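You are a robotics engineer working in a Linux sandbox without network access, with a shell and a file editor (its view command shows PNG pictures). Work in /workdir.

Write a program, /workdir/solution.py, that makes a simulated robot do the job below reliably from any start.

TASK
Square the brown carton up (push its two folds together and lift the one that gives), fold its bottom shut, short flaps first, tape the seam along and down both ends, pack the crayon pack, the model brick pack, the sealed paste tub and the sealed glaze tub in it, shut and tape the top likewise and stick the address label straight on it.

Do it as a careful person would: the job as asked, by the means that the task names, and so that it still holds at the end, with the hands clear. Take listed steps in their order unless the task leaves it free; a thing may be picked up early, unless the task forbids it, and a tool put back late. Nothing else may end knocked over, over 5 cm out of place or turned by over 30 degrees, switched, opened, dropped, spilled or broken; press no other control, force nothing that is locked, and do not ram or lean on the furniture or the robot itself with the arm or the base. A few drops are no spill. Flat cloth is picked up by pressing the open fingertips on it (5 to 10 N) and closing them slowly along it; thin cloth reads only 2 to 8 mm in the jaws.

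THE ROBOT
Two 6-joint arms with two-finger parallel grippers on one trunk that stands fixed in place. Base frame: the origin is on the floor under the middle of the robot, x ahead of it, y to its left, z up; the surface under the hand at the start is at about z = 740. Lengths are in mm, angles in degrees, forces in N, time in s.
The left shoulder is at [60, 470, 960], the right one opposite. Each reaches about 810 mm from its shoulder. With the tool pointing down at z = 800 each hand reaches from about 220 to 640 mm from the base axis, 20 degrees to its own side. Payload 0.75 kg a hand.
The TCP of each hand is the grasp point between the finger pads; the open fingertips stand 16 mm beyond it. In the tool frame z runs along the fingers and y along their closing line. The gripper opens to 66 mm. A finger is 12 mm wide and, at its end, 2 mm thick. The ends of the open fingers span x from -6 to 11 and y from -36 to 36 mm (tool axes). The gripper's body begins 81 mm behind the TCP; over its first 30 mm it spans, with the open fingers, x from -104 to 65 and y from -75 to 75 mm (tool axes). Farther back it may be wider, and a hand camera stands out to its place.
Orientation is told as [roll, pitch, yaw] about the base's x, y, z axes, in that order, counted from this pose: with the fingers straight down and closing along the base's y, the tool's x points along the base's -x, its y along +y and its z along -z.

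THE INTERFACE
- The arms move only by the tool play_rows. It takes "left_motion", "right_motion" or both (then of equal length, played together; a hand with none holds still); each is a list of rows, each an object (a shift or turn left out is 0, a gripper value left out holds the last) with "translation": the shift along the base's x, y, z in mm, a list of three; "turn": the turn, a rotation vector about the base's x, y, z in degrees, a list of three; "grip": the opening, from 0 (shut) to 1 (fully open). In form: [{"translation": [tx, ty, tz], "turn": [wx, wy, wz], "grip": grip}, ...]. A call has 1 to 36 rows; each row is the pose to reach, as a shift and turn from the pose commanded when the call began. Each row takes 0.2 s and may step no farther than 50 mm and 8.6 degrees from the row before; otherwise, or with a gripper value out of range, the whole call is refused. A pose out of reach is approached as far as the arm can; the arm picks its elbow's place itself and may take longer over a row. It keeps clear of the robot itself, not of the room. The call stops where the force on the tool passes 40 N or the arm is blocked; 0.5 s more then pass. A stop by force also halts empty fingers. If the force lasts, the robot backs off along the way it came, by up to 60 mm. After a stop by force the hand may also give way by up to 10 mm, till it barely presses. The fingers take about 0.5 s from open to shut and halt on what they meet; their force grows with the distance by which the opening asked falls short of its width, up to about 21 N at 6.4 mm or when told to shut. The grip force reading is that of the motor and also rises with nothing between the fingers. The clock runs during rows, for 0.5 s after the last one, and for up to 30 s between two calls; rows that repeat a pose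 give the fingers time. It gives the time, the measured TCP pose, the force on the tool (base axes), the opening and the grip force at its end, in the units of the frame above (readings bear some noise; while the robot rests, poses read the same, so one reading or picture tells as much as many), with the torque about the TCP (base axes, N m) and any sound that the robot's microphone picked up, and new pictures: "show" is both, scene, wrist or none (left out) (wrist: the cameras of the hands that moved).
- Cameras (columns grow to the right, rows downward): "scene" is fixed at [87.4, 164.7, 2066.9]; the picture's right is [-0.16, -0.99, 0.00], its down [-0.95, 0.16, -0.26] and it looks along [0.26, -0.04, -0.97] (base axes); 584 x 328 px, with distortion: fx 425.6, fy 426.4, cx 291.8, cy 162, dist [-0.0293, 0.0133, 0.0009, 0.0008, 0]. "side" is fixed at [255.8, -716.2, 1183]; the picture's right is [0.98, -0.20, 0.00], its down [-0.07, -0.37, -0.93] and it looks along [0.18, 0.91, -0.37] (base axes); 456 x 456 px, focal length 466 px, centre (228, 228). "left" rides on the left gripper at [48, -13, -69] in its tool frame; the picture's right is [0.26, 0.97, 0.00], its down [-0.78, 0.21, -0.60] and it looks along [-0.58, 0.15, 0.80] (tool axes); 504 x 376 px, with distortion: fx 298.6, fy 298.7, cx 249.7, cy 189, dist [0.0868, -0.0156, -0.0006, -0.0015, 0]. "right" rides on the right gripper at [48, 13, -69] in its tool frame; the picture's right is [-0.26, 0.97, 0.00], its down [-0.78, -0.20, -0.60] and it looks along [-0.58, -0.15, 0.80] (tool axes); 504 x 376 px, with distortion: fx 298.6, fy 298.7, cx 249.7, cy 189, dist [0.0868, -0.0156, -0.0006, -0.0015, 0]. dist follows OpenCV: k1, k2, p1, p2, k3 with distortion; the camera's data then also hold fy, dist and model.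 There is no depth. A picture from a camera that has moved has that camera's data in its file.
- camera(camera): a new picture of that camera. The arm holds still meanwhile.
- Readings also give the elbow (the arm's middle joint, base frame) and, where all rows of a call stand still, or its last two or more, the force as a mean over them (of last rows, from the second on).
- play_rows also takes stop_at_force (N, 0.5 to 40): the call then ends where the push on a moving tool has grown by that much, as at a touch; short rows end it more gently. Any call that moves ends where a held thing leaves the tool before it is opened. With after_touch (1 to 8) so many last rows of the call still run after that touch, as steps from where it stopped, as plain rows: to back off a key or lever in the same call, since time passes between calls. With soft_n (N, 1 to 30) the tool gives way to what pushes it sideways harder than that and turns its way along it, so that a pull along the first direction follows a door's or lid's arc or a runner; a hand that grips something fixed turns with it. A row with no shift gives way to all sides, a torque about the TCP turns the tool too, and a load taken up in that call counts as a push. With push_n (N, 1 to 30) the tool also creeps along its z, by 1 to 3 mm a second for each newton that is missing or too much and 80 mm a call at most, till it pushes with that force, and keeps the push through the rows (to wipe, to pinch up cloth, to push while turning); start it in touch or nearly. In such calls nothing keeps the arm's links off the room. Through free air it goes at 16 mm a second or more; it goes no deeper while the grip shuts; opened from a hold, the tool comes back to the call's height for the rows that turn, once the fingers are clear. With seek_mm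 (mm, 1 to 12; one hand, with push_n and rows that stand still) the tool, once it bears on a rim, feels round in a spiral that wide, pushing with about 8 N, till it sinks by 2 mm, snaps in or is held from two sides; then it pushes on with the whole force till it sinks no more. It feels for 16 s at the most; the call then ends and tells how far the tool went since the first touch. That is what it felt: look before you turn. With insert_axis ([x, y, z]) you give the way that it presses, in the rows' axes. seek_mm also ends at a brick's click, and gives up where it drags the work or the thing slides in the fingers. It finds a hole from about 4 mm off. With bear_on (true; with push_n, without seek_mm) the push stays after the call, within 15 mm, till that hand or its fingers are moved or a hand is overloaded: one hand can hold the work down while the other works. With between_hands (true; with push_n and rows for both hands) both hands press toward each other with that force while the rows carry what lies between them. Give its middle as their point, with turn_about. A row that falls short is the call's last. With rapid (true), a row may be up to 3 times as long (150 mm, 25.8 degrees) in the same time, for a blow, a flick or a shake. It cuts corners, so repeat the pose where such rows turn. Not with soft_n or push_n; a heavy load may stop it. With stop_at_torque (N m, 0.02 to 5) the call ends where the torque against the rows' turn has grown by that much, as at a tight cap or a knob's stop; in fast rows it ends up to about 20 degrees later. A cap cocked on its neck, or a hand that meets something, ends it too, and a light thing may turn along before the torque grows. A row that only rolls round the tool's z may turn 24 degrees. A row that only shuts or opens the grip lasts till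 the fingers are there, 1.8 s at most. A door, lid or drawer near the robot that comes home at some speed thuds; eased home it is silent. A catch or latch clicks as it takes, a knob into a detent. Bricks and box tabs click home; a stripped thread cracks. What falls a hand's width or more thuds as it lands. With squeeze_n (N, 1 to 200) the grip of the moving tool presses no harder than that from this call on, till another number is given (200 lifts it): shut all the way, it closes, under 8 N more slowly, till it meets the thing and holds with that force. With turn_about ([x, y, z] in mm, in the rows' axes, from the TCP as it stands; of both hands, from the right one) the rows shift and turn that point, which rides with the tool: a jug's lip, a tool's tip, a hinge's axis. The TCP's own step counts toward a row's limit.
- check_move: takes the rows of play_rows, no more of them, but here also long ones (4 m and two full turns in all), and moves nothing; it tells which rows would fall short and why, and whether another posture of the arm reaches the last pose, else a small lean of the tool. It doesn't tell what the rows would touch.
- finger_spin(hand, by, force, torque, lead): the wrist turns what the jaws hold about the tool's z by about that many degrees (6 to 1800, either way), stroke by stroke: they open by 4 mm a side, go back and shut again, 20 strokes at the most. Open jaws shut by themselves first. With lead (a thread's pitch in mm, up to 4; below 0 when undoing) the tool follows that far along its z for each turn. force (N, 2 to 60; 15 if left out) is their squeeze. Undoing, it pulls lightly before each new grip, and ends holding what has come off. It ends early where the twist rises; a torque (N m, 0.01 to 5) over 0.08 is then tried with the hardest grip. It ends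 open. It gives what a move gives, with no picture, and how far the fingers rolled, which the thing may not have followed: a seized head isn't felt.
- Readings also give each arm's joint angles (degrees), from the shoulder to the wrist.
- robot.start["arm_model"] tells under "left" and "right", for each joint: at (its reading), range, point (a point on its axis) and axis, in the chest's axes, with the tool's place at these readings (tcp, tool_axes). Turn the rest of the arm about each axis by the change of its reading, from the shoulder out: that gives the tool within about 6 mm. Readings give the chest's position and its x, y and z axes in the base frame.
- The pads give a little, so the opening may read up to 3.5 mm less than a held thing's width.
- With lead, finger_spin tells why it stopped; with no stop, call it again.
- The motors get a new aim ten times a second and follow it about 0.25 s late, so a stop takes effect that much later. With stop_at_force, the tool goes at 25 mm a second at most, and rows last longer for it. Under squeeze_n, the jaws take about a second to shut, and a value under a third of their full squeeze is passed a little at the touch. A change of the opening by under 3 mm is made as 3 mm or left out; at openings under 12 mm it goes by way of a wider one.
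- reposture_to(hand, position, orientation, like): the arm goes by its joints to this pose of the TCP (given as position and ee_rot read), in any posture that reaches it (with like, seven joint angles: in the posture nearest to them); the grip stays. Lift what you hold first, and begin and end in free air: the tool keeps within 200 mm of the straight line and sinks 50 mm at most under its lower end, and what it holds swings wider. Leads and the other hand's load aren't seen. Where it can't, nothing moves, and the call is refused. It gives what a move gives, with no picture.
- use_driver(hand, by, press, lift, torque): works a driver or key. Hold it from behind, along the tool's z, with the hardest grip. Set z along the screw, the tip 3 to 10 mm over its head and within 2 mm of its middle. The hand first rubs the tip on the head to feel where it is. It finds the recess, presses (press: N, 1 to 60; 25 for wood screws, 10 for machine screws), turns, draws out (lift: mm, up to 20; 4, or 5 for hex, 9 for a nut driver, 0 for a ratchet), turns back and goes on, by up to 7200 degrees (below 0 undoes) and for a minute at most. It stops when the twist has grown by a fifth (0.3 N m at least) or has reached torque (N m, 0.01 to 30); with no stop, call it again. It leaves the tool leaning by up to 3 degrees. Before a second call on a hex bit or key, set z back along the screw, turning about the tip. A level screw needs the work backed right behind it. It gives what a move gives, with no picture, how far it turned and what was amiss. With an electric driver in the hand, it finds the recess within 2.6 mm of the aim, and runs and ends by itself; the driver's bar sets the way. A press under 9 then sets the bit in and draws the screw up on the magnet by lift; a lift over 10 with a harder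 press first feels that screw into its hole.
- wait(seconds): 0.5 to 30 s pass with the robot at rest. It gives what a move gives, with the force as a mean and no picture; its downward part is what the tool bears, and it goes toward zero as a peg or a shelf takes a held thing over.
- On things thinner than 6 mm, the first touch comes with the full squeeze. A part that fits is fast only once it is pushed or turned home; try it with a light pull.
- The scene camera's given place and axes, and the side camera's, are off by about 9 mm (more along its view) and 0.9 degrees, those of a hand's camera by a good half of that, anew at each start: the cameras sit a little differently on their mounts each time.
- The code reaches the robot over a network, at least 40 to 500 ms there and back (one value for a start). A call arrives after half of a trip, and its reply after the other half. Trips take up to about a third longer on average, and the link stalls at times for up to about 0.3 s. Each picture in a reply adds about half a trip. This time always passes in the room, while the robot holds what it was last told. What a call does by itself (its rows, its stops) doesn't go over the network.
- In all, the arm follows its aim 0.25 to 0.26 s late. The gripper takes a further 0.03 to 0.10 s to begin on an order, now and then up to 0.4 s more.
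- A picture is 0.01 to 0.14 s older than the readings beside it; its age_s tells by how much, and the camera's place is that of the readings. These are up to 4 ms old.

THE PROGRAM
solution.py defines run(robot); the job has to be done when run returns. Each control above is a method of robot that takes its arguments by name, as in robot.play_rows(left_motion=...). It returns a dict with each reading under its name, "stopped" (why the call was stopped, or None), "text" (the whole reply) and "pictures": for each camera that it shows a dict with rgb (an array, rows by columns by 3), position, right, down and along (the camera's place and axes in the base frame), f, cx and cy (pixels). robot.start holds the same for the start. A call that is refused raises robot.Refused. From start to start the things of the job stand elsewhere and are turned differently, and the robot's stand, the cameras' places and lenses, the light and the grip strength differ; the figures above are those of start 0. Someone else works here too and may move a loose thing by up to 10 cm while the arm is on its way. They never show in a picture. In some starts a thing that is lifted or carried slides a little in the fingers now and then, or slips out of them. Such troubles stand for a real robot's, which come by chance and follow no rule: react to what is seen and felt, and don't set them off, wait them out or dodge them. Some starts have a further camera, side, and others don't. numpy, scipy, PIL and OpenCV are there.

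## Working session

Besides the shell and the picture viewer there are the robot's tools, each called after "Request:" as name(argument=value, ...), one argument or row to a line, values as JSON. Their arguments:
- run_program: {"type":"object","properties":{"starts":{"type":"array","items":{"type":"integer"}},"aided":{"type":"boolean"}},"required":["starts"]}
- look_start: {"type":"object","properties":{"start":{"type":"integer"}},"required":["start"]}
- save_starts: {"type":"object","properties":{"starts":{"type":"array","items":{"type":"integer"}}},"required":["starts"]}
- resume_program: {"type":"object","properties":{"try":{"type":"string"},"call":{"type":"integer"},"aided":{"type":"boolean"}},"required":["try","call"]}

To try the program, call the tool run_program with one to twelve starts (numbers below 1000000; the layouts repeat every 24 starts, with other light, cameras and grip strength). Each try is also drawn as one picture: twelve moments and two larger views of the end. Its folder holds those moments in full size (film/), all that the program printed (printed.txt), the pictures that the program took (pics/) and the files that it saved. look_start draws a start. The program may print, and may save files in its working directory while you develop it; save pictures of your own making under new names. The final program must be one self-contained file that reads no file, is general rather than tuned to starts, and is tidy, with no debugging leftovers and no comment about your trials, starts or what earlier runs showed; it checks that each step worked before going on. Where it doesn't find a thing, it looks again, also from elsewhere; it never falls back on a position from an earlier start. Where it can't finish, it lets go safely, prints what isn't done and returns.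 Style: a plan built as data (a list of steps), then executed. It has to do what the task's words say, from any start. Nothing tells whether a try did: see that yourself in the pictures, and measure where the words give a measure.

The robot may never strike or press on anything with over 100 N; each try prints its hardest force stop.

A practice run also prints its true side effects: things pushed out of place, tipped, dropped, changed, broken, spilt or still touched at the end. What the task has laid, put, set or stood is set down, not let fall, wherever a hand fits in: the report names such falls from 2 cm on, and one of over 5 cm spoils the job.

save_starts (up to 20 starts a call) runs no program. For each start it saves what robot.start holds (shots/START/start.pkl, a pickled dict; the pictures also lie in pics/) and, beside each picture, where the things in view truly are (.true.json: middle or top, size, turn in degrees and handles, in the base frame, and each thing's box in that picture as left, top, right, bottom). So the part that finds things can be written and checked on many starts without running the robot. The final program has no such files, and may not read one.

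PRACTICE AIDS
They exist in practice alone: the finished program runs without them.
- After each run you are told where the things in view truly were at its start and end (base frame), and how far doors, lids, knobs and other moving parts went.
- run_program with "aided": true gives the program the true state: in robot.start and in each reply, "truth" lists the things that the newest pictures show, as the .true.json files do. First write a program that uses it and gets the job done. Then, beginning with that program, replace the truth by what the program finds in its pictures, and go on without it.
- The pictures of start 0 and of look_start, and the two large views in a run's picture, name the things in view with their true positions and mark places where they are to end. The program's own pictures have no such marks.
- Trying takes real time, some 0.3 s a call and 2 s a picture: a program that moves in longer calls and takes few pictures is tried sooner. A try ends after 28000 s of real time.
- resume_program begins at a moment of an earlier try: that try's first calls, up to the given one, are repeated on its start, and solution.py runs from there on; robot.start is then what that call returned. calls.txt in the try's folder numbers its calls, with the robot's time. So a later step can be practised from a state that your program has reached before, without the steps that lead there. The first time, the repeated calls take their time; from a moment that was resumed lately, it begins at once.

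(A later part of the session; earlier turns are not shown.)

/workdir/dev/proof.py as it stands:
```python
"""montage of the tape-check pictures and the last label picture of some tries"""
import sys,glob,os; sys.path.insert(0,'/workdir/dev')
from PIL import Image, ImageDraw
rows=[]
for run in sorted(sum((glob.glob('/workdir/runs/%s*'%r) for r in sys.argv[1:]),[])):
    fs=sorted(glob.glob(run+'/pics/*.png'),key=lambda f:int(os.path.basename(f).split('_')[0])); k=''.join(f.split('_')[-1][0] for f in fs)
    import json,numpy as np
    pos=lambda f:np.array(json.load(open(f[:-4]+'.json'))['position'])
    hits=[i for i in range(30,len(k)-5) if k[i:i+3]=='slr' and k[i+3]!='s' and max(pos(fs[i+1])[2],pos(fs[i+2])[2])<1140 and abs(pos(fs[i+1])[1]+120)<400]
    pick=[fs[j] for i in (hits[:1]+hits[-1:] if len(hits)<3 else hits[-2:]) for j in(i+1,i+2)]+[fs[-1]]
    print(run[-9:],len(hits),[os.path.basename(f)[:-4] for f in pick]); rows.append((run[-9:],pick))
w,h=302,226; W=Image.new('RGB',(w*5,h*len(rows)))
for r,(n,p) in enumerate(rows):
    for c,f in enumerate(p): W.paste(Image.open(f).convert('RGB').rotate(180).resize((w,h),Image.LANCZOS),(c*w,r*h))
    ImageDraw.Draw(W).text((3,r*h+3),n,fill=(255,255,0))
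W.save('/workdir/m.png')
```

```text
truly, parts that move: brown carton left bottom flap turns from 90 (shut) to 0 (open) degrees: 0 at the start, 0 to 150.6 on the way, 89.7 at the end; brown carton front bottom flap turns from 90 (shut) to 0 (open) degrees: 0 at the start, -0.2 to 90.4 on the way, 90 at the end; brown carton left wall turns from 90 (shut) to 0 (open) degrees: 2 at the start, 2 to 135 on the way, 87.6 at the end; brown carton back bottom flap turns from 90 (shut) to 0 (open) degrees: 0 at the start, -2.7 to 90.4 on the way, 90 at the end; brown carton right bottom flap turns from 90 (shut) to 0 (open) degrees: -0 at the start, -0 to 158.6 on the way, 89.7 at the end; brown carton back wall turns from 90 (shut) to 0 (open) degrees: 178 at the start, 45 to 178 on the way, 92.4 at the end; brown carton left top flap turns from 90 (shut) to 0 (open) degrees: 0 at the start, 0 to 152.3 on the way, 91.1 at the end; brown carton front top flap turns from 90 (shut) to 0 (open) degrees: 0 at the start, -114.8 to 90.4 on the way, 90.2 at the end
The carton is packed, taped and labelled.
```

```bash
cd /workdir; python3 dev/proof.py 133_start102; cp m.png m2.png; python3 dev/proof.py 133_start103; cmp solution.py tmp/final_d.py && echo same
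```

```text
start1023 2 ['489_left', '492_right', '1052_left', '1055_right', '1136_right']
start1024 2 ['533_left', '536_right', '1097_left', '1100_right', '1179_right']
start1025 2 ['497_left', '500_right', '1071_left', '1074_right', '1153_right']
start1026 2 ['475_left', '478_right', '1066_left', '1069_right', '1150_right']
start1027 2 ['470_left', '473_right', '1029_left', '1032_right', '1110_right']
start1028 2 ['498_left', '501_right', '1057_left', '1060_right', '1142_right']
start1029 2 ['590_left', '593_right', '1193_left', '1196_right', '1276_right']
start1030 2 ['501_left', '504_right', '1063_left', '1066_right', '1146_right']
start1031 2 ['491_left', '494_right', '1049_left', '1052_right', '1133_right']
start1032 2 ['537_left', '540_right', '1101_left', '1104_right', '1186_right']
start1033 2 ['515_left', '518_right', '1099_left', '1102_right', '1186_right']
start1034 2 ['466_left', '469_right', '1010_left', '1013_right', '1098_right']
same
```

View /workdir/m2.png

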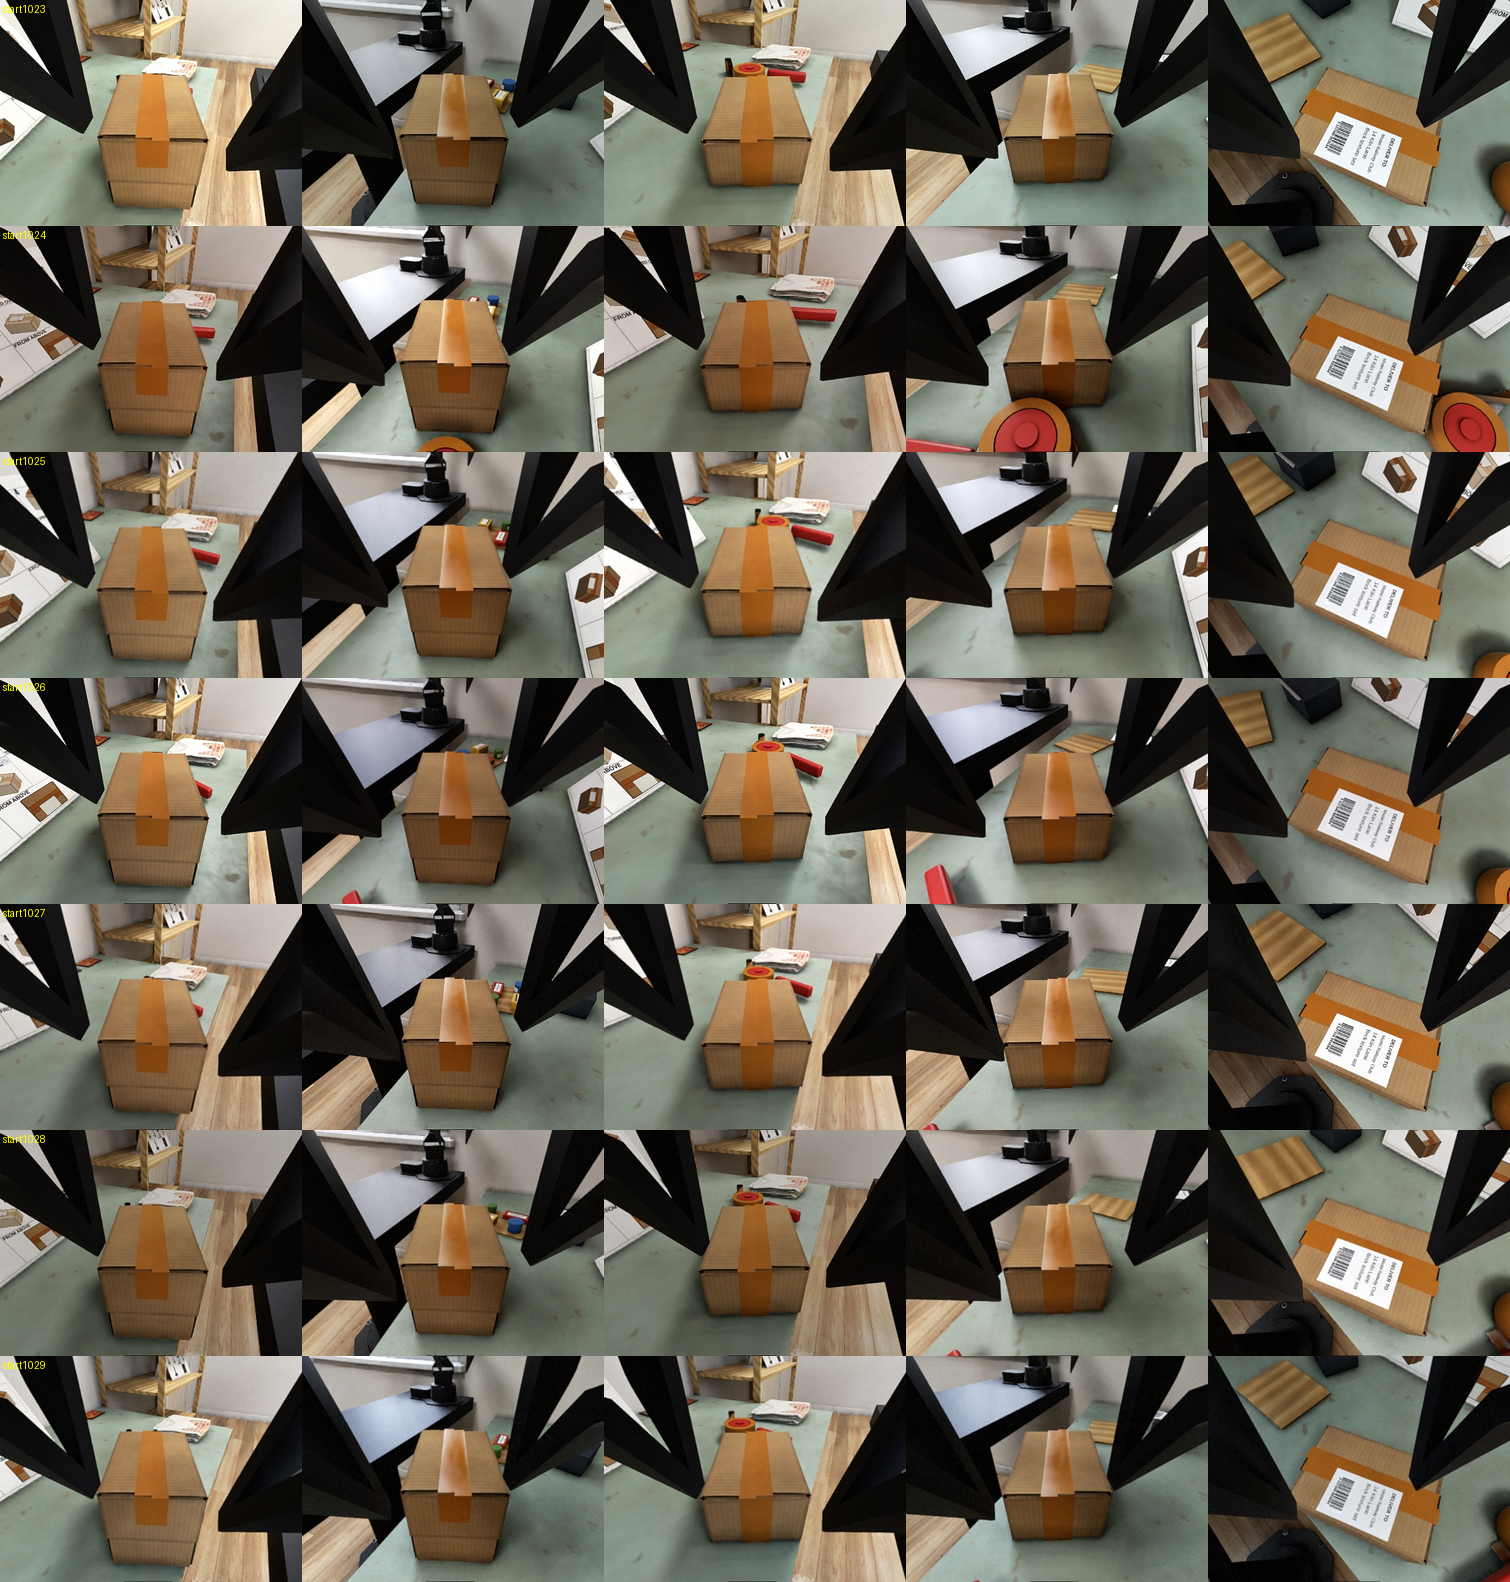

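View /workdir/m.png

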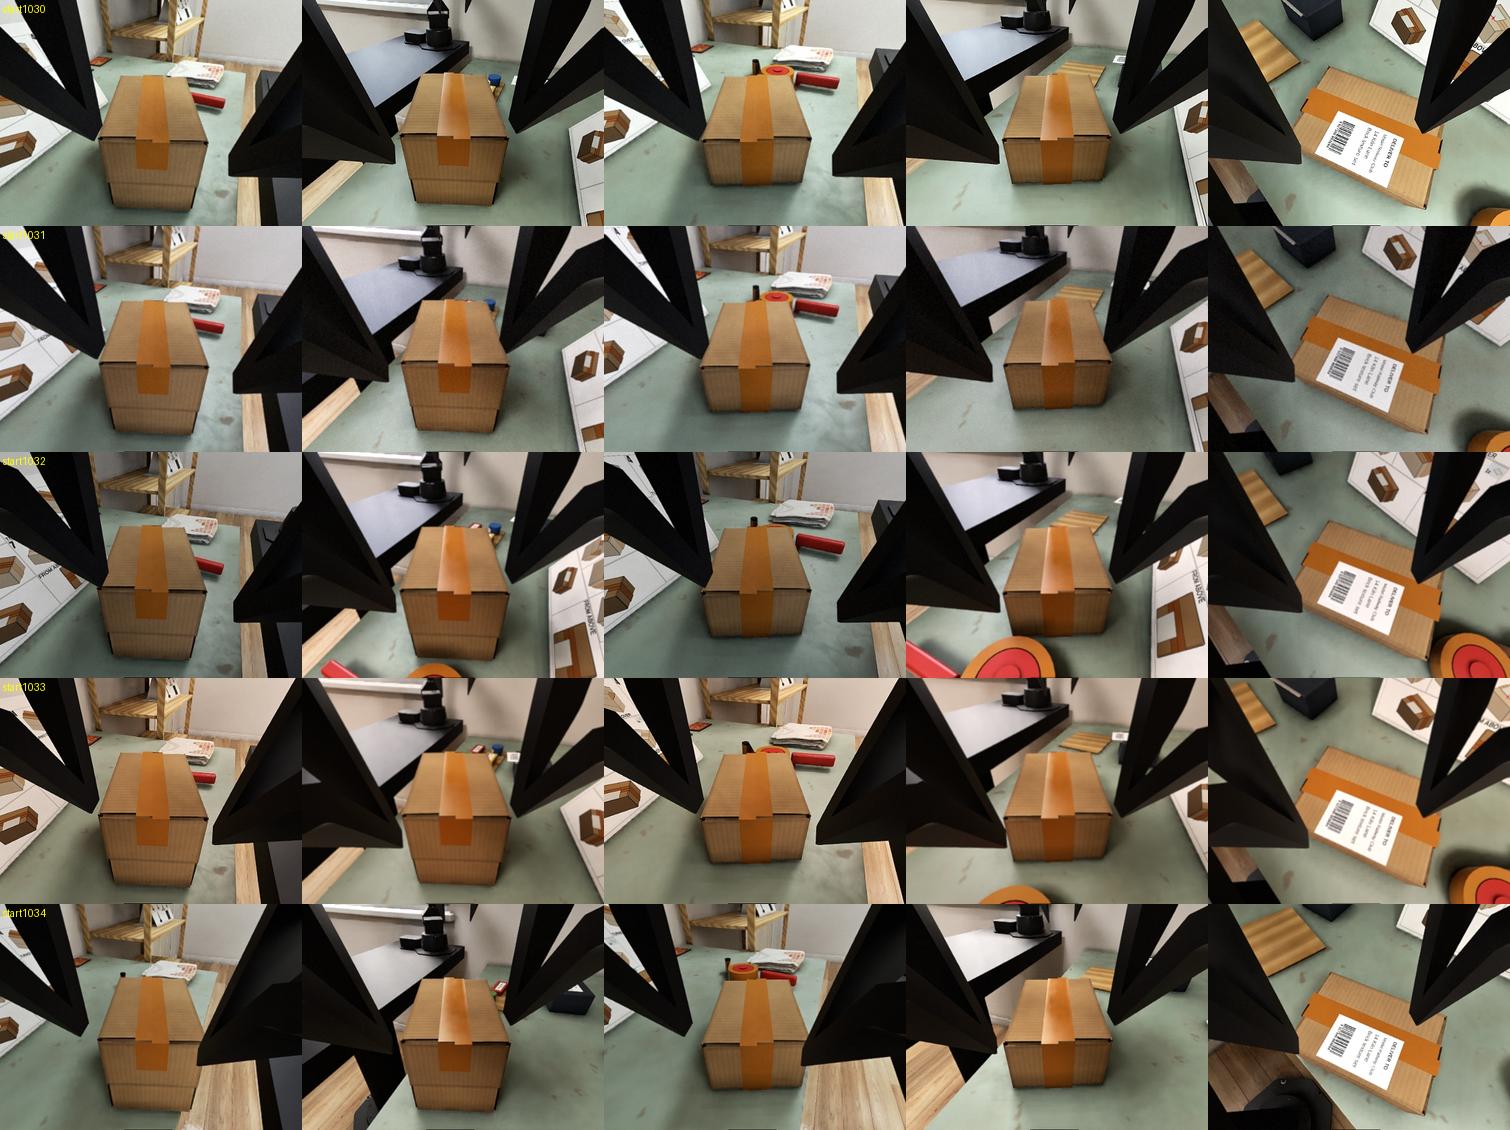

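```bash
cd /workdir; grep -nE "\.note\(|open\(|pickle|truth|imwrite|import |print\(" solution.py; echo; grep -nE "#|\"\"\"" solution.py | grep -iE "\b(run|runs|trial|try|tries|start [0-9]|starts|earlier|debug|todo|layout)\b"; head -20 solution.py | cut -c1-170
```

```text
5:import re
6:from collections import namedtuple
7:from functools import lru_cache
9:import cv2
10:import numpy as np
11:from scipy.optimize import least_squares
12:from scipy.spatial.transform import Rotation
467:    def footprint(self):
2327:            print(f'{name}: {trouble}')
2345:    print('Not done: ' + '; '.join(stage.what for stage in undone) if undone else 'The carton is packed, taped and labelled.')

"""Squares up, tapes, packs, shuts and labels a carton with two arms.

Lengths are in mm, angles in degrees and forces in N. The plan is the list PLAN at the end of the file.
"""
import re
from collections import namedtuple
from functools import lru_cache

import cv2
import numpy as np
from scipy.optimize import least_squares
from scipy.spatial.transform import Rotation

A = np.array
X, Y, Z = np.eye(3)
DOWN = np.diag([-1.0, 1.0, -1.0])
TABLE = 740.0


def unit(v):
```

Request:
run_program(
  starts=[1035,1036,1037,1038,1039,1041,1042],
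)

```text
start 1035: the program ran to its end; ended at 2243 s after 1034 calls; force stops 0; side effects: none; picture: runs/134_start1035/film.png
truly, at the start (base frame, mm): brown carton middle [500.0, -33.0, 742.0], turned -86.0 degrees; crayon pack middle [404.0, 273.0, 758.0], turned -92.0 degrees; brown carton inside top [456.0, -36.0, 818.0], turned -86.0 degrees; model brick pack middle [491.0, 180.0, 765.0], turned -92.0 degrees; sealed paste tub middle [494.0, 290.0, 768.0], turned -92.0 degrees; sealed glaze tub middle [400.0, 165.0, 767.0], turned -92.0 degrees; address label middle [628.0, 316.0, 815.0], turned -110.0 degrees; order parts board middle [448.0, 232.0, 744.0], turned -92.0 degrees; brown carton left bottom flap middle [413.0, -4.0, 748.0], turned to 0.0 degrees (shut 90.0, open 0.0); brown carton front bottom flap middle [412.0, -39.0, 742.0], turned to 0.0 degrees (shut 90.0, open 0.0); brown carton back bottom flap middle [423.0, -189.0, 751.0], turned to 0.0 degrees (shut 90.0, open 0.0); brown carton left wall middle [498.0, 2.0, 748.0], turned to 2.0 degrees (shut 90.0, open 0.0); brown carton right bottom flap middle [429.0, -224.0, 744.0], turned to -0.0 degrees (shut 90.0, open 0.0); brown carton back wall middle [511.0, -182.0, 751.0], turned to 178.0 degrees (shut 90.0, open 0.0); label feeder middle [653.0, 307.0, 777.0], turned -110.0 degrees; brown carton right wall middle [514.0, -218.0, 744.0], turned to 2.0 degrees (shut 90.0, open 0.0)
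truly, at the end (base frame, mm): brown carton middle [490.0, -91.0, 792.0], turned -68.0 degrees; crayon pack middle [393.0, -75.0, 757.0], turned 112.0 degrees; brown carton inside top [419.0, -120.0, 748.0], turned -68.0 degrees; model brick pack middle [457.0, -130.0, 763.0], turned 24.0 degrees; sealed paste tub middle [387.0, -160.0, 766.0], turned 125.0 degrees; sealed glaze tub middle [451.0, -81.0, 765.0], turned 46.0 degrees; address label middle [388.0, -139.0, 845.0], turned -158.0 degrees; brown carton right top flap middle [447.0, -192.0, 837.0], turned to 93.1 degrees (shut 90.0, open 0.0); red tape gun middle [501.0, -412.0, 769.0], turned 5.0 degrees; brown carton back top flap middle [385.0, -141.0, 843.0], turned to 90.0 degrees (shut 90.0, open 0.0); brown carton right wall middle [462.0, -227.0, 792.0], turned to 87.6 degrees (shut 90.0, open 0.0); brown carton back wall middle [350.0, -155.0, 792.0], turned to 92.4 degrees (shut 90.0, open 0.0); order parts board middle [448.0, 232.0, 744.0], turned -92.0 degrees; brown carton right bottom flap middle [446.0, -192.0, 745.0], turned to 89.7 degrees (shut 90.0, open 0.0); brown carton front top flap middle [454.0, -106.0, 843.0], turned to 90.2 degrees (shut 90.0, open 0.0); folded t-shirt middle [520.0, -663.0, 771.0], turned -89.0 degrees
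truly, parts that move: brown carton left bottom flap turns from 90 (shut) to 0 (open) degrees: 0 at the start, 0 to 153.2 on the way, 89.7 at the end; brown carton front bottom flap turns from 90 (shut) to 0 (open) degrees: 0 at the start, -0.3 to 90.4 on the way, 90 at the end; brown carton back bottom flap turns from 90 (shut) to 0 (open) degrees: 0 at the start, -2.5 to 90.4 on the way, 90 at the end; brown carton left wall turns from 90 (shut) to 0 (open) degrees: 2 at the start, 2 to 135 on the way, 87.6 at the end; brown carton right bottom flap turns from 90 (shut) to 0 (open) degrees: -0 at the start, -0 to 157 on the way, 89.7 at the end; brown carton back wall turns from 90 (shut) to 0 (open) degrees: 178 at the start, 45 to 178 on the way, 92.4 at the end; brown carton right wall turns from 90 (shut) to 0 (open) degrees: 2 at the start, 2 to 135 on the way, 87.6 at the end; brown carton left top flap turns from 90 (shut) to 0 (open) degrees: 0 at the start, 0 to 154.5 on the way, 91.6 at the end
The carton is packed, taped and labelled.

start 1036: the program ran to its end; ended at 2474 s after 1097 calls; force stops 0; side effects: none; picture: runs/134_start1036/film.png
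truly, at the start (base frame, mm): brown carton middle [489.0, -51.0, 742.0], turned -95.0 degrees; crayon pack middle [407.0, 268.0, 758.0], turned -95.0 degrees; brown carton inside top [444.0, -47.0, 818.0], turned -95.0 degrees; model brick pack middle [489.0, 171.0, 765.0], turned -95.0 degrees; sealed paste tub middle [498.0, 280.0, 768.0], turned -95.0 degrees; sealed glaze tub middle [397.0, 161.0, 767.0], turned -95.0 degrees; address label middle [612.0, 302.0, 815.0], turned -73.0 degrees; order parts board middle [448.0, 224.0, 744.0], turned -95.0 degrees; brown carton back bottom flap middle [388.0, -193.0, 751.0], turned to 0.0 degrees (shut 90.0, open 0.0); brown carton front bottom flap middle [400.0, -44.0, 742.0], turned to 0.0 degrees (shut 90.0, open 0.0); brown carton left bottom flap middle [407.0, -9.0, 748.0], turned to 0.0 degrees (shut 90.0, open 0.0); brown carton right bottom flap middle [389.0, -229.0, 744.0], turned to -0.0 degrees (shut 90.0, open 0.0); brown carton back wall middle [477.0, -200.0, 751.0], turned to 178.0 degrees (shut 90.0, open 0.0); brown carton left wall middle [491.0, -16.0, 748.0], turned to 2.0 degrees (shut 90.0, open 0.0); brown carton right wall middle [474.0, -236.0, 744.0], turned to 2.0 degrees (shut 90.0, open 0.0); label feeder middle [637.0, 310.0, 777.0], turned -73.0 degrees
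truly, at the end (base frame, mm): brown carton middle [493.0, -88.0, 792.0], turned -67.0 degrees; crayon pack middle [398.0, -72.0, 757.0], turned 112.0 degrees; brown carton inside top [422.0, -118.0, 748.0], turned -67.0 degrees; model brick pack middle [458.0, -130.0, 763.0], turned 25.0 degrees; sealed paste tub middle [391.0, -158.0, 766.0], turned 138.0 degrees; sealed glaze tub middle [454.0, -80.0, 765.0], turned 44.0 degrees; address label middle [390.0, -136.0, 845.0], turned -157.0 degrees; brown carton right top flap middle [450.0, -189.0, 835.0], turned to 96.2 degrees (shut 90.0, open 0.0); brown carton back top flap middle [388.0, -138.0, 843.0], turned to 90.0 degrees (shut 90.0, open 0.0); brown carton right wall middle [466.0, -224.0, 792.0], turned to 87.8 degrees (shut 90.0, open 0.0); brown carton back wall middle [353.0, -153.0, 792.0], turned to 92.2 degrees (shut 90.0, open 0.0); red tape gun middle [560.0, -416.0, 769.0], turned -10.0 degrees; order parts board middle [448.0, 224.0, 744.0], turned -95.0 degrees; brown carton right bottom flap middle [450.0, -189.0, 745.0], turned to 89.7 degrees (shut 90.0, open 0.0); brown carton front top flap middle [457.0, -103.0, 843.0], turned to 90.3 degrees (shut 90.0, open 0.0); folded t-shirt middle [520.0, -663.0, 771.0], turned -89.0 degrees
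truly, parts that move: brown carton back bottom flap turns from 90 (shut) to 0 (open) degrees: 0 at the start, -3 to 90.4 on the way, 90 at the end; brown carton front bottom flap turns from 90 (shut) to 0 (open) degrees: 0 at the start, -2.2 to 90.4 on the way, 90 at the end; brown carton left bottom flap turns from 90 (shut) to 0 (open) degrees: 0 at the start, 0 to 154.2 on the way, 89.7 at the end; brown carton right bottom flap turns from 90 (shut) to 0 (open) degrees: -0 at the start, -0 to 158.1 on the way, 89.7 at the end; brown carton back wall turns from 90 (shut) to 0 (open) degrees: 178 at the start, 45 to 178 on the way, 92.2 at the end; brown carton left wall turns from 90 (shut) to 0 (open) degrees: 2 at the start, 2 to 135 on the way, 87.8 at the end; brown carton right wall turns from 90 (shut) to 0 (open) degrees: 2 at the start, 2 to 135 on the way, 87.8 at the end; brown carton back top flap turns from 90 (shut) to 0 (open) degrees: 0 at the start, -115 to 90.5 on the way, 90 at the end
pack: stopped in row 6 (left hand): the held thing left the tool; the commanded pose is now the measured one
The carton is packed, taped and labelled.

start 1037: the program ran to its end; ended at 2470 s after 1139 calls; force stops 0; side effects: none; picture: runs/134_start1037/film.png
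truly, at the start (base frame, mm): crayon pack middle [301.0, 293.0, 758.0], turned -91.0 degrees; brown carton inside top [303.0, -65.0, 818.0], turned -76.0 degrees; model brick pack middle [390.0, 202.0, 765.0], turned -91.0 degrees; sealed paste tub middle [391.0, 312.0, 768.0], turned -91.0 degrees; sealed glaze tub middle [299.0, 185.0, 767.0], turned -91.0 degrees; address label middle [498.0, 278.0, 815.0], turned -90.0 degrees; brown carton left bottom flap middle [255.0, -41.0, 748.0], turned to 0.0 degrees (shut 90.0, open 0.0); brown carton left wall middle [337.0, -20.0, 748.0], turned to 2.0 degrees (shut 90.0, open 0.0); brown carton front bottom flap middle [260.0, -76.0, 742.0], turned to 0.0 degrees (shut 90.0, open 0.0); label feeder middle [524.0, 278.0, 777.0], turned -90.0 degrees; brown carton left top flap middle [419.0, 1.0, 748.0], turned to 0.0 degrees (shut 90.0, open 0.0); brown carton front top flap middle [432.0, -32.0, 742.0], turned to 0.0 degrees (shut 90.0, open 0.0); brown carton back bottom flap middle [297.0, -221.0, 751.0], turned to 0.0 degrees (shut 90.0, open 0.0); order parts board middle [345.0, 252.0, 744.0], turned -91.0 degrees; brown carton back wall middle [383.0, -199.0, 751.0], turned to 178.0 degrees (shut 90.0, open 0.0); brown carton right bottom flap middle [309.0, -255.0, 744.0], turned to -0.0 degrees (shut 90.0, open 0.0)
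truly, at the end (base frame, mm): brown carton middle [483.0, -74.0, 792.0], turned -66.0 degrees; crayon pack middle [391.0, -63.0, 757.0], turned 113.0 degrees; brown carton inside top [413.0, -105.0, 748.0], turned -66.0 degrees; model brick pack middle [453.0, -117.0, 763.0], turned 25.0 degrees; sealed paste tub middle [384.0, -148.0, 766.0], turned 125.0 degrees; sealed glaze tub middle [452.0, -67.0, 764.0], turned 96.0 degrees; address label middle [383.0, -125.0, 845.0], turned -156.0 degrees; red tape gun middle [473.0, -353.0, 769.0], turned 15.0 degrees; order parts board middle [345.0, 252.0, 744.0], turned -91.0 degrees; brown carton right top flap middle [443.0, -176.0, 838.0], turned to 91.6 degrees (shut 90.0, open 0.0); brown carton right wall middle [460.0, -210.0, 792.0], turned to 87.7 degrees (shut 90.0, open 0.0); brown carton back top flap middle [380.0, -127.0, 843.0], turned to 90.0 degrees (shut 90.0, open 0.0); brown carton back wall middle [346.0, -142.0, 792.0], turned to 92.3 degrees (shut 90.0, open 0.0); folded t-shirt middle [420.0, -663.0, 771.0], turned -89.0 degrees; label feeder middle [524.0, 278.0, 777.0], turned -90.0 degrees; folded t-shirt middle [428.0, -658.0, 750.0], turned -91.0 degrees
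truly, parts that move: brown carton left bottom flap turns from 90 (shut) to 0 (open) degrees: 0 at the start, -0.1 to 154 on the way, 89.7 at the end; brown carton left wall turns from 90 (shut) to 0 (open) degrees: 2 at the start, 2 to 135 on the way, 87.7 at the end; brown carton front bottom flap turns from 90 (shut) to 0 (open) degrees: 0 at the start, -0.1 to 90.4 on the way, 90 at the end; brown carton left top flap turns from 90 (shut) to 0 (open) degrees: 0 at the start, 0 to 157.5 on the way, 94.9 at the end; brown carton front top flap turns from 90 (shut) to 0 (open) degrees: 0 at the start, -113.1 to 90.5 on the way, 90.3 at the end; brown carton back bottom flap turns from 90 (shut) to 0 (open) degrees: 0 at the start, -2.9 to 90.5 on the way, 90 at the end; brown carton back wall turns from 90 (shut) to 0 (open) degrees: 178 at the start, 45 to 178 on the way, 92.3 at the end; brown carton right bottom flap turns from 90 (shut) to 0 (open) degrees: -0 at the start, -0.1 to 164.5 on the way, 89.7 at the end
put_back: stopped in row 5 (right hand): the held thing left the tool; the commanded pose is now the measured one
The carton is packed, taped and labelled.

start 1038: the program ran to its end; ended at 2590 s after 1094 calls; force stops 0; side effects: none; picture: runs/134_start1038/film.png
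truly, at the start (base frame, mm): crayon pack middle [426.0, 197.0, 758.0], turned 91.0 degrees; brown carton inside top [431.0, -16.0, 818.0], turned -105.0 degrees; model brick pack middle [335.0, 286.0, 765.0], turned 91.0 degrees; sealed paste tub middle [336.0, 176.0, 768.0], turned 91.0 degrees; sealed glaze tub middle [425.0, 305.0, 767.0], turned 91.0 degrees; address label middle [570.0, 243.0, 815.0], turned -72.0 degrees; label feeder middle [595.0, 251.0, 777.0], turned -72.0 degrees; order parts board middle [381.0, 236.0, 744.0], turned 91.0 degrees; brown carton back bottom flap middle [349.0, -149.0, 751.0], turned to 0.0 degrees (shut 90.0, open 0.0); brown carton right bottom flap middle [344.0, -184.0, 744.0], turned to -0.0 degrees (shut 90.0, open 0.0); brown carton front bottom flap middle [389.0, -4.0, 742.0], turned to 0.0 degrees (shut 90.0, open 0.0); brown carton left bottom flap middle [402.0, 29.0, 748.0], turned to 0.0 degrees (shut 90.0, open 0.0); brown carton back wall middle [435.0, -172.0, 751.0], turned to 178.0 degrees (shut 90.0, open 0.0); brown carton right wall middle [426.0, -206.0, 744.0], turned to 2.0 degrees (shut 90.0, open 0.0); brown carton left wall middle [484.0, 7.0, 748.0], turned to 2.0 degrees (shut 90.0, open 0.0); brown carton back top flap middle [521.0, -195.0, 751.0], turned to 0.0 degrees (shut 90.0, open 0.0)
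truly, at the end (base frame, mm): brown carton middle [485.0, -91.0, 792.0], turned -68.0 degrees; crayon pack middle [390.0, -76.0, 757.0], turned -68.0 degrees; brown carton inside top [414.0, -120.0, 748.0], turned -68.0 degrees; model brick pack middle [452.0, -131.0, 763.0], turned 24.0 degrees; sealed paste tub middle [385.0, -158.0, 766.0], turned 83.0 degrees; sealed glaze tub middle [449.0, -81.0, 765.0], turned 141.0 degrees; address label middle [385.0, -139.0, 845.0], turned -158.0 degrees; red tape gun middle [450.0, -409.0, 769.0], turned 7.0 degrees; brown carton right top flap middle [442.0, -192.0, 834.0], turned to 97.6 degrees (shut 90.0, open 0.0); brown carton back top flap middle [380.0, -140.0, 843.0], turned to 89.9 degrees (shut 90.0, open 0.0); brown carton right wall middle [457.0, -226.0, 792.0], turned to 87.7 degrees (shut 90.0, open 0.0); order parts board middle [381.0, 236.0, 744.0], turned 91.0 degrees; brown carton back wall middle [345.0, -155.0, 792.0], turned to 92.3 degrees (shut 90.0, open 0.0); folded t-shirt middle [470.0, -663.0, 771.0], turned -89.0 degrees; brown carton right bottom flap middle [441.0, -192.0, 745.0], turned to 89.7 degrees (shut 90.0, open 0.0); brown carton front top flap middle [449.0, -105.0, 843.0], turned to 90.3 degrees (shut 90.0, open 0.0)
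truly, parts that move: brown carton back bottom flap turns from 90 (shut) to 0 (open) degrees: 0 at the start, -3 to 90.5 on the way, 90 at the end; brown carton right bottom flap turns from 90 (shut) to 0 (open) degrees: -0 at the start, -0 to 157.4 on the way, 89.7 at the end; brown carton front bottom flap turns from 90 (shut) to 0 (open) degrees: 0 at the start, -0.4 to 90.4 on the way, 90 at the end; brown carton left bottom flap turns from 90 (shut) to 0 (open) degrees: 0 at the start, 0 to 152.8 on the way, 89.7 at the end; brown carton back wall turns from 90 (shut) to 0 (open) degrees: 178 at the start, 45 to 178 on the way, 92.3 at the end; brown carton right wall turns from 90 (shut) to 0 (open) degrees: 2 at the start, 2 to 135 on the way, 87.7 at the end; brown carton left wall turns from 90 (shut) to 0 (open) degrees: 2 at the start, 2 to 135 on the way, 87.7 at the end; brown carton back top flap turns from 90 (shut) to 0 (open) degrees: 0 at the start, -115.9 to 90.5 on the way, 89.9 at the end
The carton is packed, taped and labelled.

start 1039: the program ran to its end; ended at 2164 s after 1100 calls; force stops 0; side effects: none; picture: runs/134_start1039/film.png
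truly, at the start (base frame, mm): brown carton middle [450.0, 9.0, 742.0], turned -92.0 degrees; crayon pack middle [331.0, 288.0, 758.0], turned -93.0 degrees; brown carton inside top [405.0, 11.0, 818.0], turned -92.0 degrees; model brick pack middle [416.0, 194.0, 765.0], turned -93.0 degrees; sealed paste tub middle [422.0, 304.0, 768.0], turned -93.0 degrees; sealed glaze tub middle [325.0, 180.0, 767.0], turned -93.0 degrees; address label middle [577.0, 250.0, 815.0], turned -112.0 degrees; brown carton front bottom flap middle [361.0, 12.0, 742.0], turned to 0.0 degrees (shut 90.0, open 0.0); brown carton back bottom flap middle [355.0, -138.0, 751.0], turned to 0.0 degrees (shut 90.0, open 0.0); brown carton left bottom flap middle [366.0, 47.0, 748.0], turned to 0.0 degrees (shut 90.0, open 0.0); brown carton back wall middle [444.0, -141.0, 751.0], turned to 178.0 degrees (shut 90.0, open 0.0); brown carton left wall middle [451.0, 44.0, 748.0], turned to 2.0 degrees (shut 90.0, open 0.0); brown carton right bottom flap middle [358.0, -173.0, 744.0], turned to -0.0 degrees (shut 90.0, open 0.0); brown carton right wall middle [443.0, -176.0, 744.0], turned to 2.0 degrees (shut 90.0, open 0.0); order parts board middle [374.0, 246.0, 744.0], turned -93.0 degrees; brown carton front top flap middle [538.0, 6.0, 742.0], turned to 0.0 degrees (shut 90.0, open 0.0)
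truly, at the end (base frame, mm): brown carton middle [489.0, -87.0, 792.0], turned -68.0 degrees; crayon pack middle [393.0, -70.0, 757.0], turned 112.0 degrees; brown carton inside top [418.0, -116.0, 748.0], turned -68.0 degrees; model brick pack middle [457.0, -125.0, 763.0], turned 24.0 degrees; sealed paste tub middle [388.0, -155.0, 766.0], turned 124.0 degrees; sealed glaze tub middle [455.0, -74.0, 765.0], turned -12.0 degrees; address label middle [384.0, -135.0, 845.0], turned -159.0 degrees; brown carton right top flap middle [446.0, -188.0, 833.0], turned to 98.5 degrees (shut 90.0, open 0.0); brown carton right wall middle [461.0, -222.0, 792.0], turned to 87.7 degrees (shut 90.0, open 0.0); brown carton back top flap middle [384.0, -136.0, 843.0], turned to 90.2 degrees (shut 90.0, open 0.0); order parts board middle [374.0, 246.0, 744.0], turned -93.0 degrees; red tape gun middle [520.0, -392.0, 769.0], turned -10.0 degrees; brown carton back wall middle [349.0, -150.0, 792.0], turned to 92.3 degrees (shut 90.0, open 0.0); folded t-shirt middle [470.0, -663.0, 771.0], turned -89.0 degrees; brown carton right bottom flap middle [445.0, -187.0, 745.0], turned to 89.7 degrees (shut 90.0, open 0.0); brown carton front top flap middle [454.0, -101.0, 843.0], turned to 90.3 degrees (shut 90.0, open 0.0)
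truly, parts that move: brown carton front bottom flap turns from 90 (shut) to 0 (open) degrees: 0 at the start, -7.8 to 90.4 on the way, 90 at the end; brown carton back bottom flap turns from 90 (shut) to 0 (open) degrees: 0 at the start, -3.1 to 90.4 on the way, 90 at the end; brown carton left bottom flap turns from 90 (shut) to 0 (open) degrees: 0 at the start, 0 to 154.5 on the way, 89.7 at the end; brown carton back wall turns from 90 (shut) to 0 (open) degrees: 178 at the start, 45 to 178 on the way, 92.3 at the end; brown carton left wall turns from 90 (shut) to 0 (open) degrees: 2 at the start, 2 to 135 on the way, 87.7 at the end; brown carton right bottom flap turns from 90 (shut) to 0 (open) degrees: -0 at the start, -0 to 157.2 on the way, 89.7 at the end; brown carton right wall turns from 90 (shut) to 0 (open) degrees: 2 at the start, 2 to 135 on the way, 87.7 at the end; brown carton front top flap turns from 90 (shut) to 0 (open) degrees: 0 at the start, -114.4 to 90.5 on the way, 90.3 at the end
The carton is packed, taped and labelled.

start 1041: the program ran to its end; ended at 2705 s after 1227 calls; force stops 0; side effects: none; picture: runs/134_start1041/film.png
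truly, at the start (base frame, mm): brown carton middle [505.0, -17.0, 742.0], turned -86.0 degrees; crayon pack middle [481.0, 194.0, 758.0], turned 102.0 degrees; brown carton inside top [460.0, -20.0, 818.0], turned -86.0 degrees; model brick pack middle [374.0, 262.0, 765.0], turned 102.0 degrees; sealed paste tub middle [398.0, 155.0, 768.0], turned 102.0 degrees; sealed glaze tub middle [458.0, 299.0, 767.0], turned 102.0 degrees; address label middle [599.0, 303.0, 815.0], turned -73.0 degrees; order parts board middle [429.0, 223.0, 744.0], turned 102.0 degrees; brown carton front bottom flap middle [416.0, -23.0, 742.0], turned to 0.0 degrees (shut 90.0, open 0.0); brown carton back bottom flap middle [427.0, -173.0, 751.0], turned to 0.0 degrees (shut 90.0, open 0.0); brown carton left bottom flap middle [417.0, 12.0, 748.0], turned to 0.0 degrees (shut 90.0, open 0.0); brown carton right bottom flap middle [433.0, -207.0, 744.0], turned to -0.0 degrees (shut 90.0, open 0.0); brown carton back wall middle [515.0, -166.0, 751.0], turned to 178.0 degrees (shut 90.0, open 0.0); brown carton left wall middle [502.0, 18.0, 748.0], turned to 2.0 degrees (shut 90.0, open 0.0); label feeder middle [624.0, 311.0, 777.0], turned -73.0 degrees; brown carton right wall middle [518.0, -201.0, 744.0], turned to 2.0 degrees (shut 90.0, open 0.0)
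truly, at the end (base frame, mm): brown carton middle [486.0, -95.0, 792.0], turned -68.0 degrees; crayon pack middle [392.0, -79.0, 757.0], turned -68.0 degrees; brown carton inside top [415.0, -124.0, 748.0], turned -68.0 degrees; model brick pack middle [458.0, -132.0, 763.0], turned 22.0 degrees; sealed paste tub middle [387.0, -162.0, 766.0], turned 94.0 degrees; sealed glaze tub middle [453.0, -82.0, 765.0], turned 150.0 degrees; address label middle [388.0, -140.0, 845.0], turned -158.0 degrees; brown carton right top flap middle [443.0, -196.0, 837.0], turned to 94.0 degrees (shut 90.0, open 0.0); brown carton back top flap middle [382.0, -144.0, 843.0], turned to 90.0 degrees (shut 90.0, open 0.0); brown carton right wall middle [459.0, -230.0, 792.0], turned to 87.6 degrees (shut 90.0, open 0.0); brown carton back wall middle [346.0, -159.0, 792.0], turned to 92.4 degrees (shut 90.0, open 0.0); order parts board middle [429.0, 223.0, 744.0], turned 102.0 degrees; brown carton right bottom flap middle [443.0, -196.0, 745.0], turned to 89.7 degrees (shut 90.0, open 0.0); brown carton front top flap middle [451.0, -109.0, 843.0], turned to 90.3 degrees (shut 90.0, open 0.0); red tape gun middle [563.0, -342.0, 769.0], turned -7.0 degrees; brown carton back bottom flap middle [382.0, -144.0, 742.0], turned to 90.0 degrees (shut 90.0, open 0.0)
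truly, parts that move: brown carton front bottom flap turns from 90 (shut) to 0 (open) degrees: 0 at the start, -0.1 to 90.4 on the way, 90 at the end; brown carton back bottom flap turns from 90 (shut) to 0 (open) degrees: 0 at the start, -2.3 to 90.5 on the way, 90 at the end; brown carton left bottom flap turns from 90 (shut) to 0 (open) degrees: 0 at the start, 0 to 155.8 on the way, 89.7 at the end; brown carton right bottom flap turns from 90 (shut) to 0 (open) degrees: -0 at the start, -0 to 160.9 on the way, 89.7 at the end; brown carton back wall turns from 90 (shut) to 0 (open) degrees: 178 at the start, 45 to 178 on the way, 92.4 at the end; brown carton left wall turns from 90 (shut) to 0 (open) degrees: 2 at the start, 2 to 135 on the way, 87.6 at the end; brown carton right wall turns from 90 (shut) to 0 (open) degrees: 2 at the start, 2 to 135 on the way, 87.6 at the end; brown carton left top flap turns from 90 (shut) to 0 (open) degrees: 0 at the start, 0 to 156.7 on the way, 94.4 at the end
fetch_gun: stopped in row 30 (right hand): the held thing left the tool; the commanded pose is now the measured one
The carton is packed, taped and labelled.

start 1042: the program ran to its end; ended at 2293 s after 1106 calls; force stops 0; side effects: none; picture: runs/134_start1042/film.png
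truly, at the start (base frame, mm): brown carton middle [499.0, -20.0, 742.0], turned -82.0 degrees; crayon pack middle [422.0, 173.0, 758.0], turned 0.0 degrees; brown carton inside top [454.0, -26.0, 818.0], turned -82.0 degrees; model brick pack middle [512.0, 263.0, 765.0], turned 0.0 degrees; sealed paste tub middle [402.0, 263.0, 768.0], turned 0.0 degrees; sealed glaze tub middle [530.0, 173.0, 767.0], turned 0.0 degrees; address label middle [624.0, 297.0, 815.0], turned -92.0 degrees; brown carton left bottom flap middle [410.0, 3.0, 748.0], turned to 0.0 degrees (shut 90.0, open 0.0); brown carton front bottom flap middle [411.0, -32.0, 742.0], turned to 0.0 degrees (shut 90.0, open 0.0); brown carton back bottom flap middle [431.0, -181.0, 751.0], turned to 0.0 degrees (shut 90.0, open 0.0); brown carton left wall middle [494.0, 15.0, 748.0], turned to 2.0 degrees (shut 90.0, open 0.0); brown carton right bottom flap middle [440.0, -215.0, 744.0], turned to -0.0 degrees (shut 90.0, open 0.0); brown carton back wall middle [519.0, -168.0, 751.0], turned to 178.0 degrees (shut 90.0, open 0.0); order parts board middle [462.0, 218.0, 744.0], turned 0.0 degrees; brown carton left top flap middle [578.0, 27.0, 748.0], turned to 0.0 degrees (shut 90.0, open 0.0); brown carton front top flap middle [587.0, -8.0, 742.0], turned to 0.0 degrees (shut 90.0, open 0.0)
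truly, at the end (base frame, mm): brown carton middle [480.0, -87.0, 792.0], turned -67.0 degrees; crayon pack middle [386.0, -73.0, 757.0], turned -67.0 degrees; brown carton inside top [410.0, -117.0, 748.0], turned -67.0 degrees; model brick pack middle [449.0, -126.0, 763.0], turned 25.0 degrees; sealed paste tub middle [380.0, -156.0, 766.0], turned -143.0 degrees; sealed glaze tub middle [440.0, -78.0, 765.0], turned 135.0 degrees; address label middle [379.0, -136.0, 845.0], turned -158.0 degrees; brown carton right top flap middle [438.0, -189.0, 835.0], turned to 96.8 degrees (shut 90.0, open 0.0); brown carton back top flap middle [376.0, -138.0, 843.0], turned to 90.0 degrees (shut 90.0, open 0.0); brown carton right wall middle [454.0, -223.0, 792.0], turned to 87.6 degrees (shut 90.0, open 0.0); red tape gun middle [490.0, -350.0, 769.0], turned 1.0 degrees; brown carton back wall middle [341.0, -153.0, 792.0], turned to 92.4 degrees (shut 90.0, open 0.0); order parts board middle [462.0, 218.0, 744.0], turned 0.0 degrees; brown carton right bottom flap middle [438.0, -189.0, 745.0], turned to 89.7 degrees (shut 90.0, open 0.0); brown carton front top flap middle [445.0, -102.0, 843.0], turned to 90.2 degrees (shut 90.0, open 0.0); brown carton back bottom flap middle [376.0, -138.0, 742.0], turned to 90.0 degrees (shut 90.0, open 0.0)
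truly, parts that move: brown carton left bottom flap turns from 90 (shut) to 0 (open) degrees: 0 at the start, 0 to 155.8 on the way, 89.7 at the end; brown carton front bottom flap turns from 90 (shut) to 0 (open) degrees: 0 at the start, -8.1 to 90.4 on the way, 90 at the end; brown carton back bottom flap turns from 90 (shut) to 0 (open) degrees: 0 at the start, -2.9 to 90.5 on the way, 90 at the end; brown carton left wall turns from 90 (shut) to 0 (open) degrees: 2 at the start, 2 to 135 on the way, 87.6 at the end; brown carton right bottom flap turns from 90 (shut) to 0 (open) degrees: -0 at the start, -0 to 159.7 on the way, 89.7 at the end; brown carton back wall turns from 90 (shut) to 0 (open) degrees: 178 at the start, 45 to 178 on the way, 92.4 at the end; brown carton left top flap turns from 90 (shut) to 0 (open) degrees: 0 at the start, -0.2 to 153.6 on the way, 92.1 at the end; brown carton front top flap turns from 90 (shut) to 0 (open) degrees: 0 at the start, -114.3 to 90.4 on the way, 90.2 at the end
pack: stopped in row 5 (left hand): the held thing left the tool; the commanded pose is now the measured one
The carton is packed, taped and labelled.
```

```bash
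cd /workdir; python3 dev/proof.py 134_; cmp solution.py tmp/final_d.py && echo same; grep -H -v "^The carton is packed" runs/13[234]_*/printed.txt | cut -c1-130
```

```text
start1035 2 ['449_left', '452_right', '1002_left', '1005_right', '1084_right']
start1036 2 ['457_left', '460_right', '1063_left', '1066_right', '1149_right']
start1037 2 ['512_left', '515_right', '1076_left', '1079_right', '1187_right']
start1038 2 ['488_left', '491_right', '1059_left', '1062_right', '1145_right']
start1039 2 ['502_left', '505_right', '1062_left', '1065_right', '1147_right']
start1041 2 ['622_left', '625_right', '1193_left', '1196_right', '1279_right']
start1042 2 ['472_left', '475_right', '1070_left', '1073_right', '1158_right']
same
runs/132_start1007/printed.txt:pack: stopped in row 8 (left hand): the held thing left the tool; the commanded pose is now the mea
runs/132_start1020/printed.txt:fetch_gun: stopped in row 21 (right hand): the held thing left the tool; the commanded pose is now 
runs/133_start1026/printed.txt:pack: the glaze tub is no longer where it was
runs/133_start1029/printed.txt:fetch_gun: stopped in row 12 (right hand): the held thing left the tool; the commanded pose is now 
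runs/133_start1029/printed.txt:pack: stopped in row 5 (left hand): the held thing left the tool; the commanded pose is now the mea
runs/134_start1036/printed.txt:pack: stopped in row 6 (left hand): the held thing left the tool; the commanded pose is now the mea
runs/134_start1037/printed.txt:put_back: stopped in row 5 (right hand): the held thing left the tool; the commanded pose is now th
runs/134_start1041/printed.txt:fetch_gun: stopped in row 30 (right hand): the held thing left the tool; the commanded pose is now 
runs/134_start1042/printed.txt:pack: stopped in row 5 (left hand): the held thing left the tool; the commanded pose is now the mea
```

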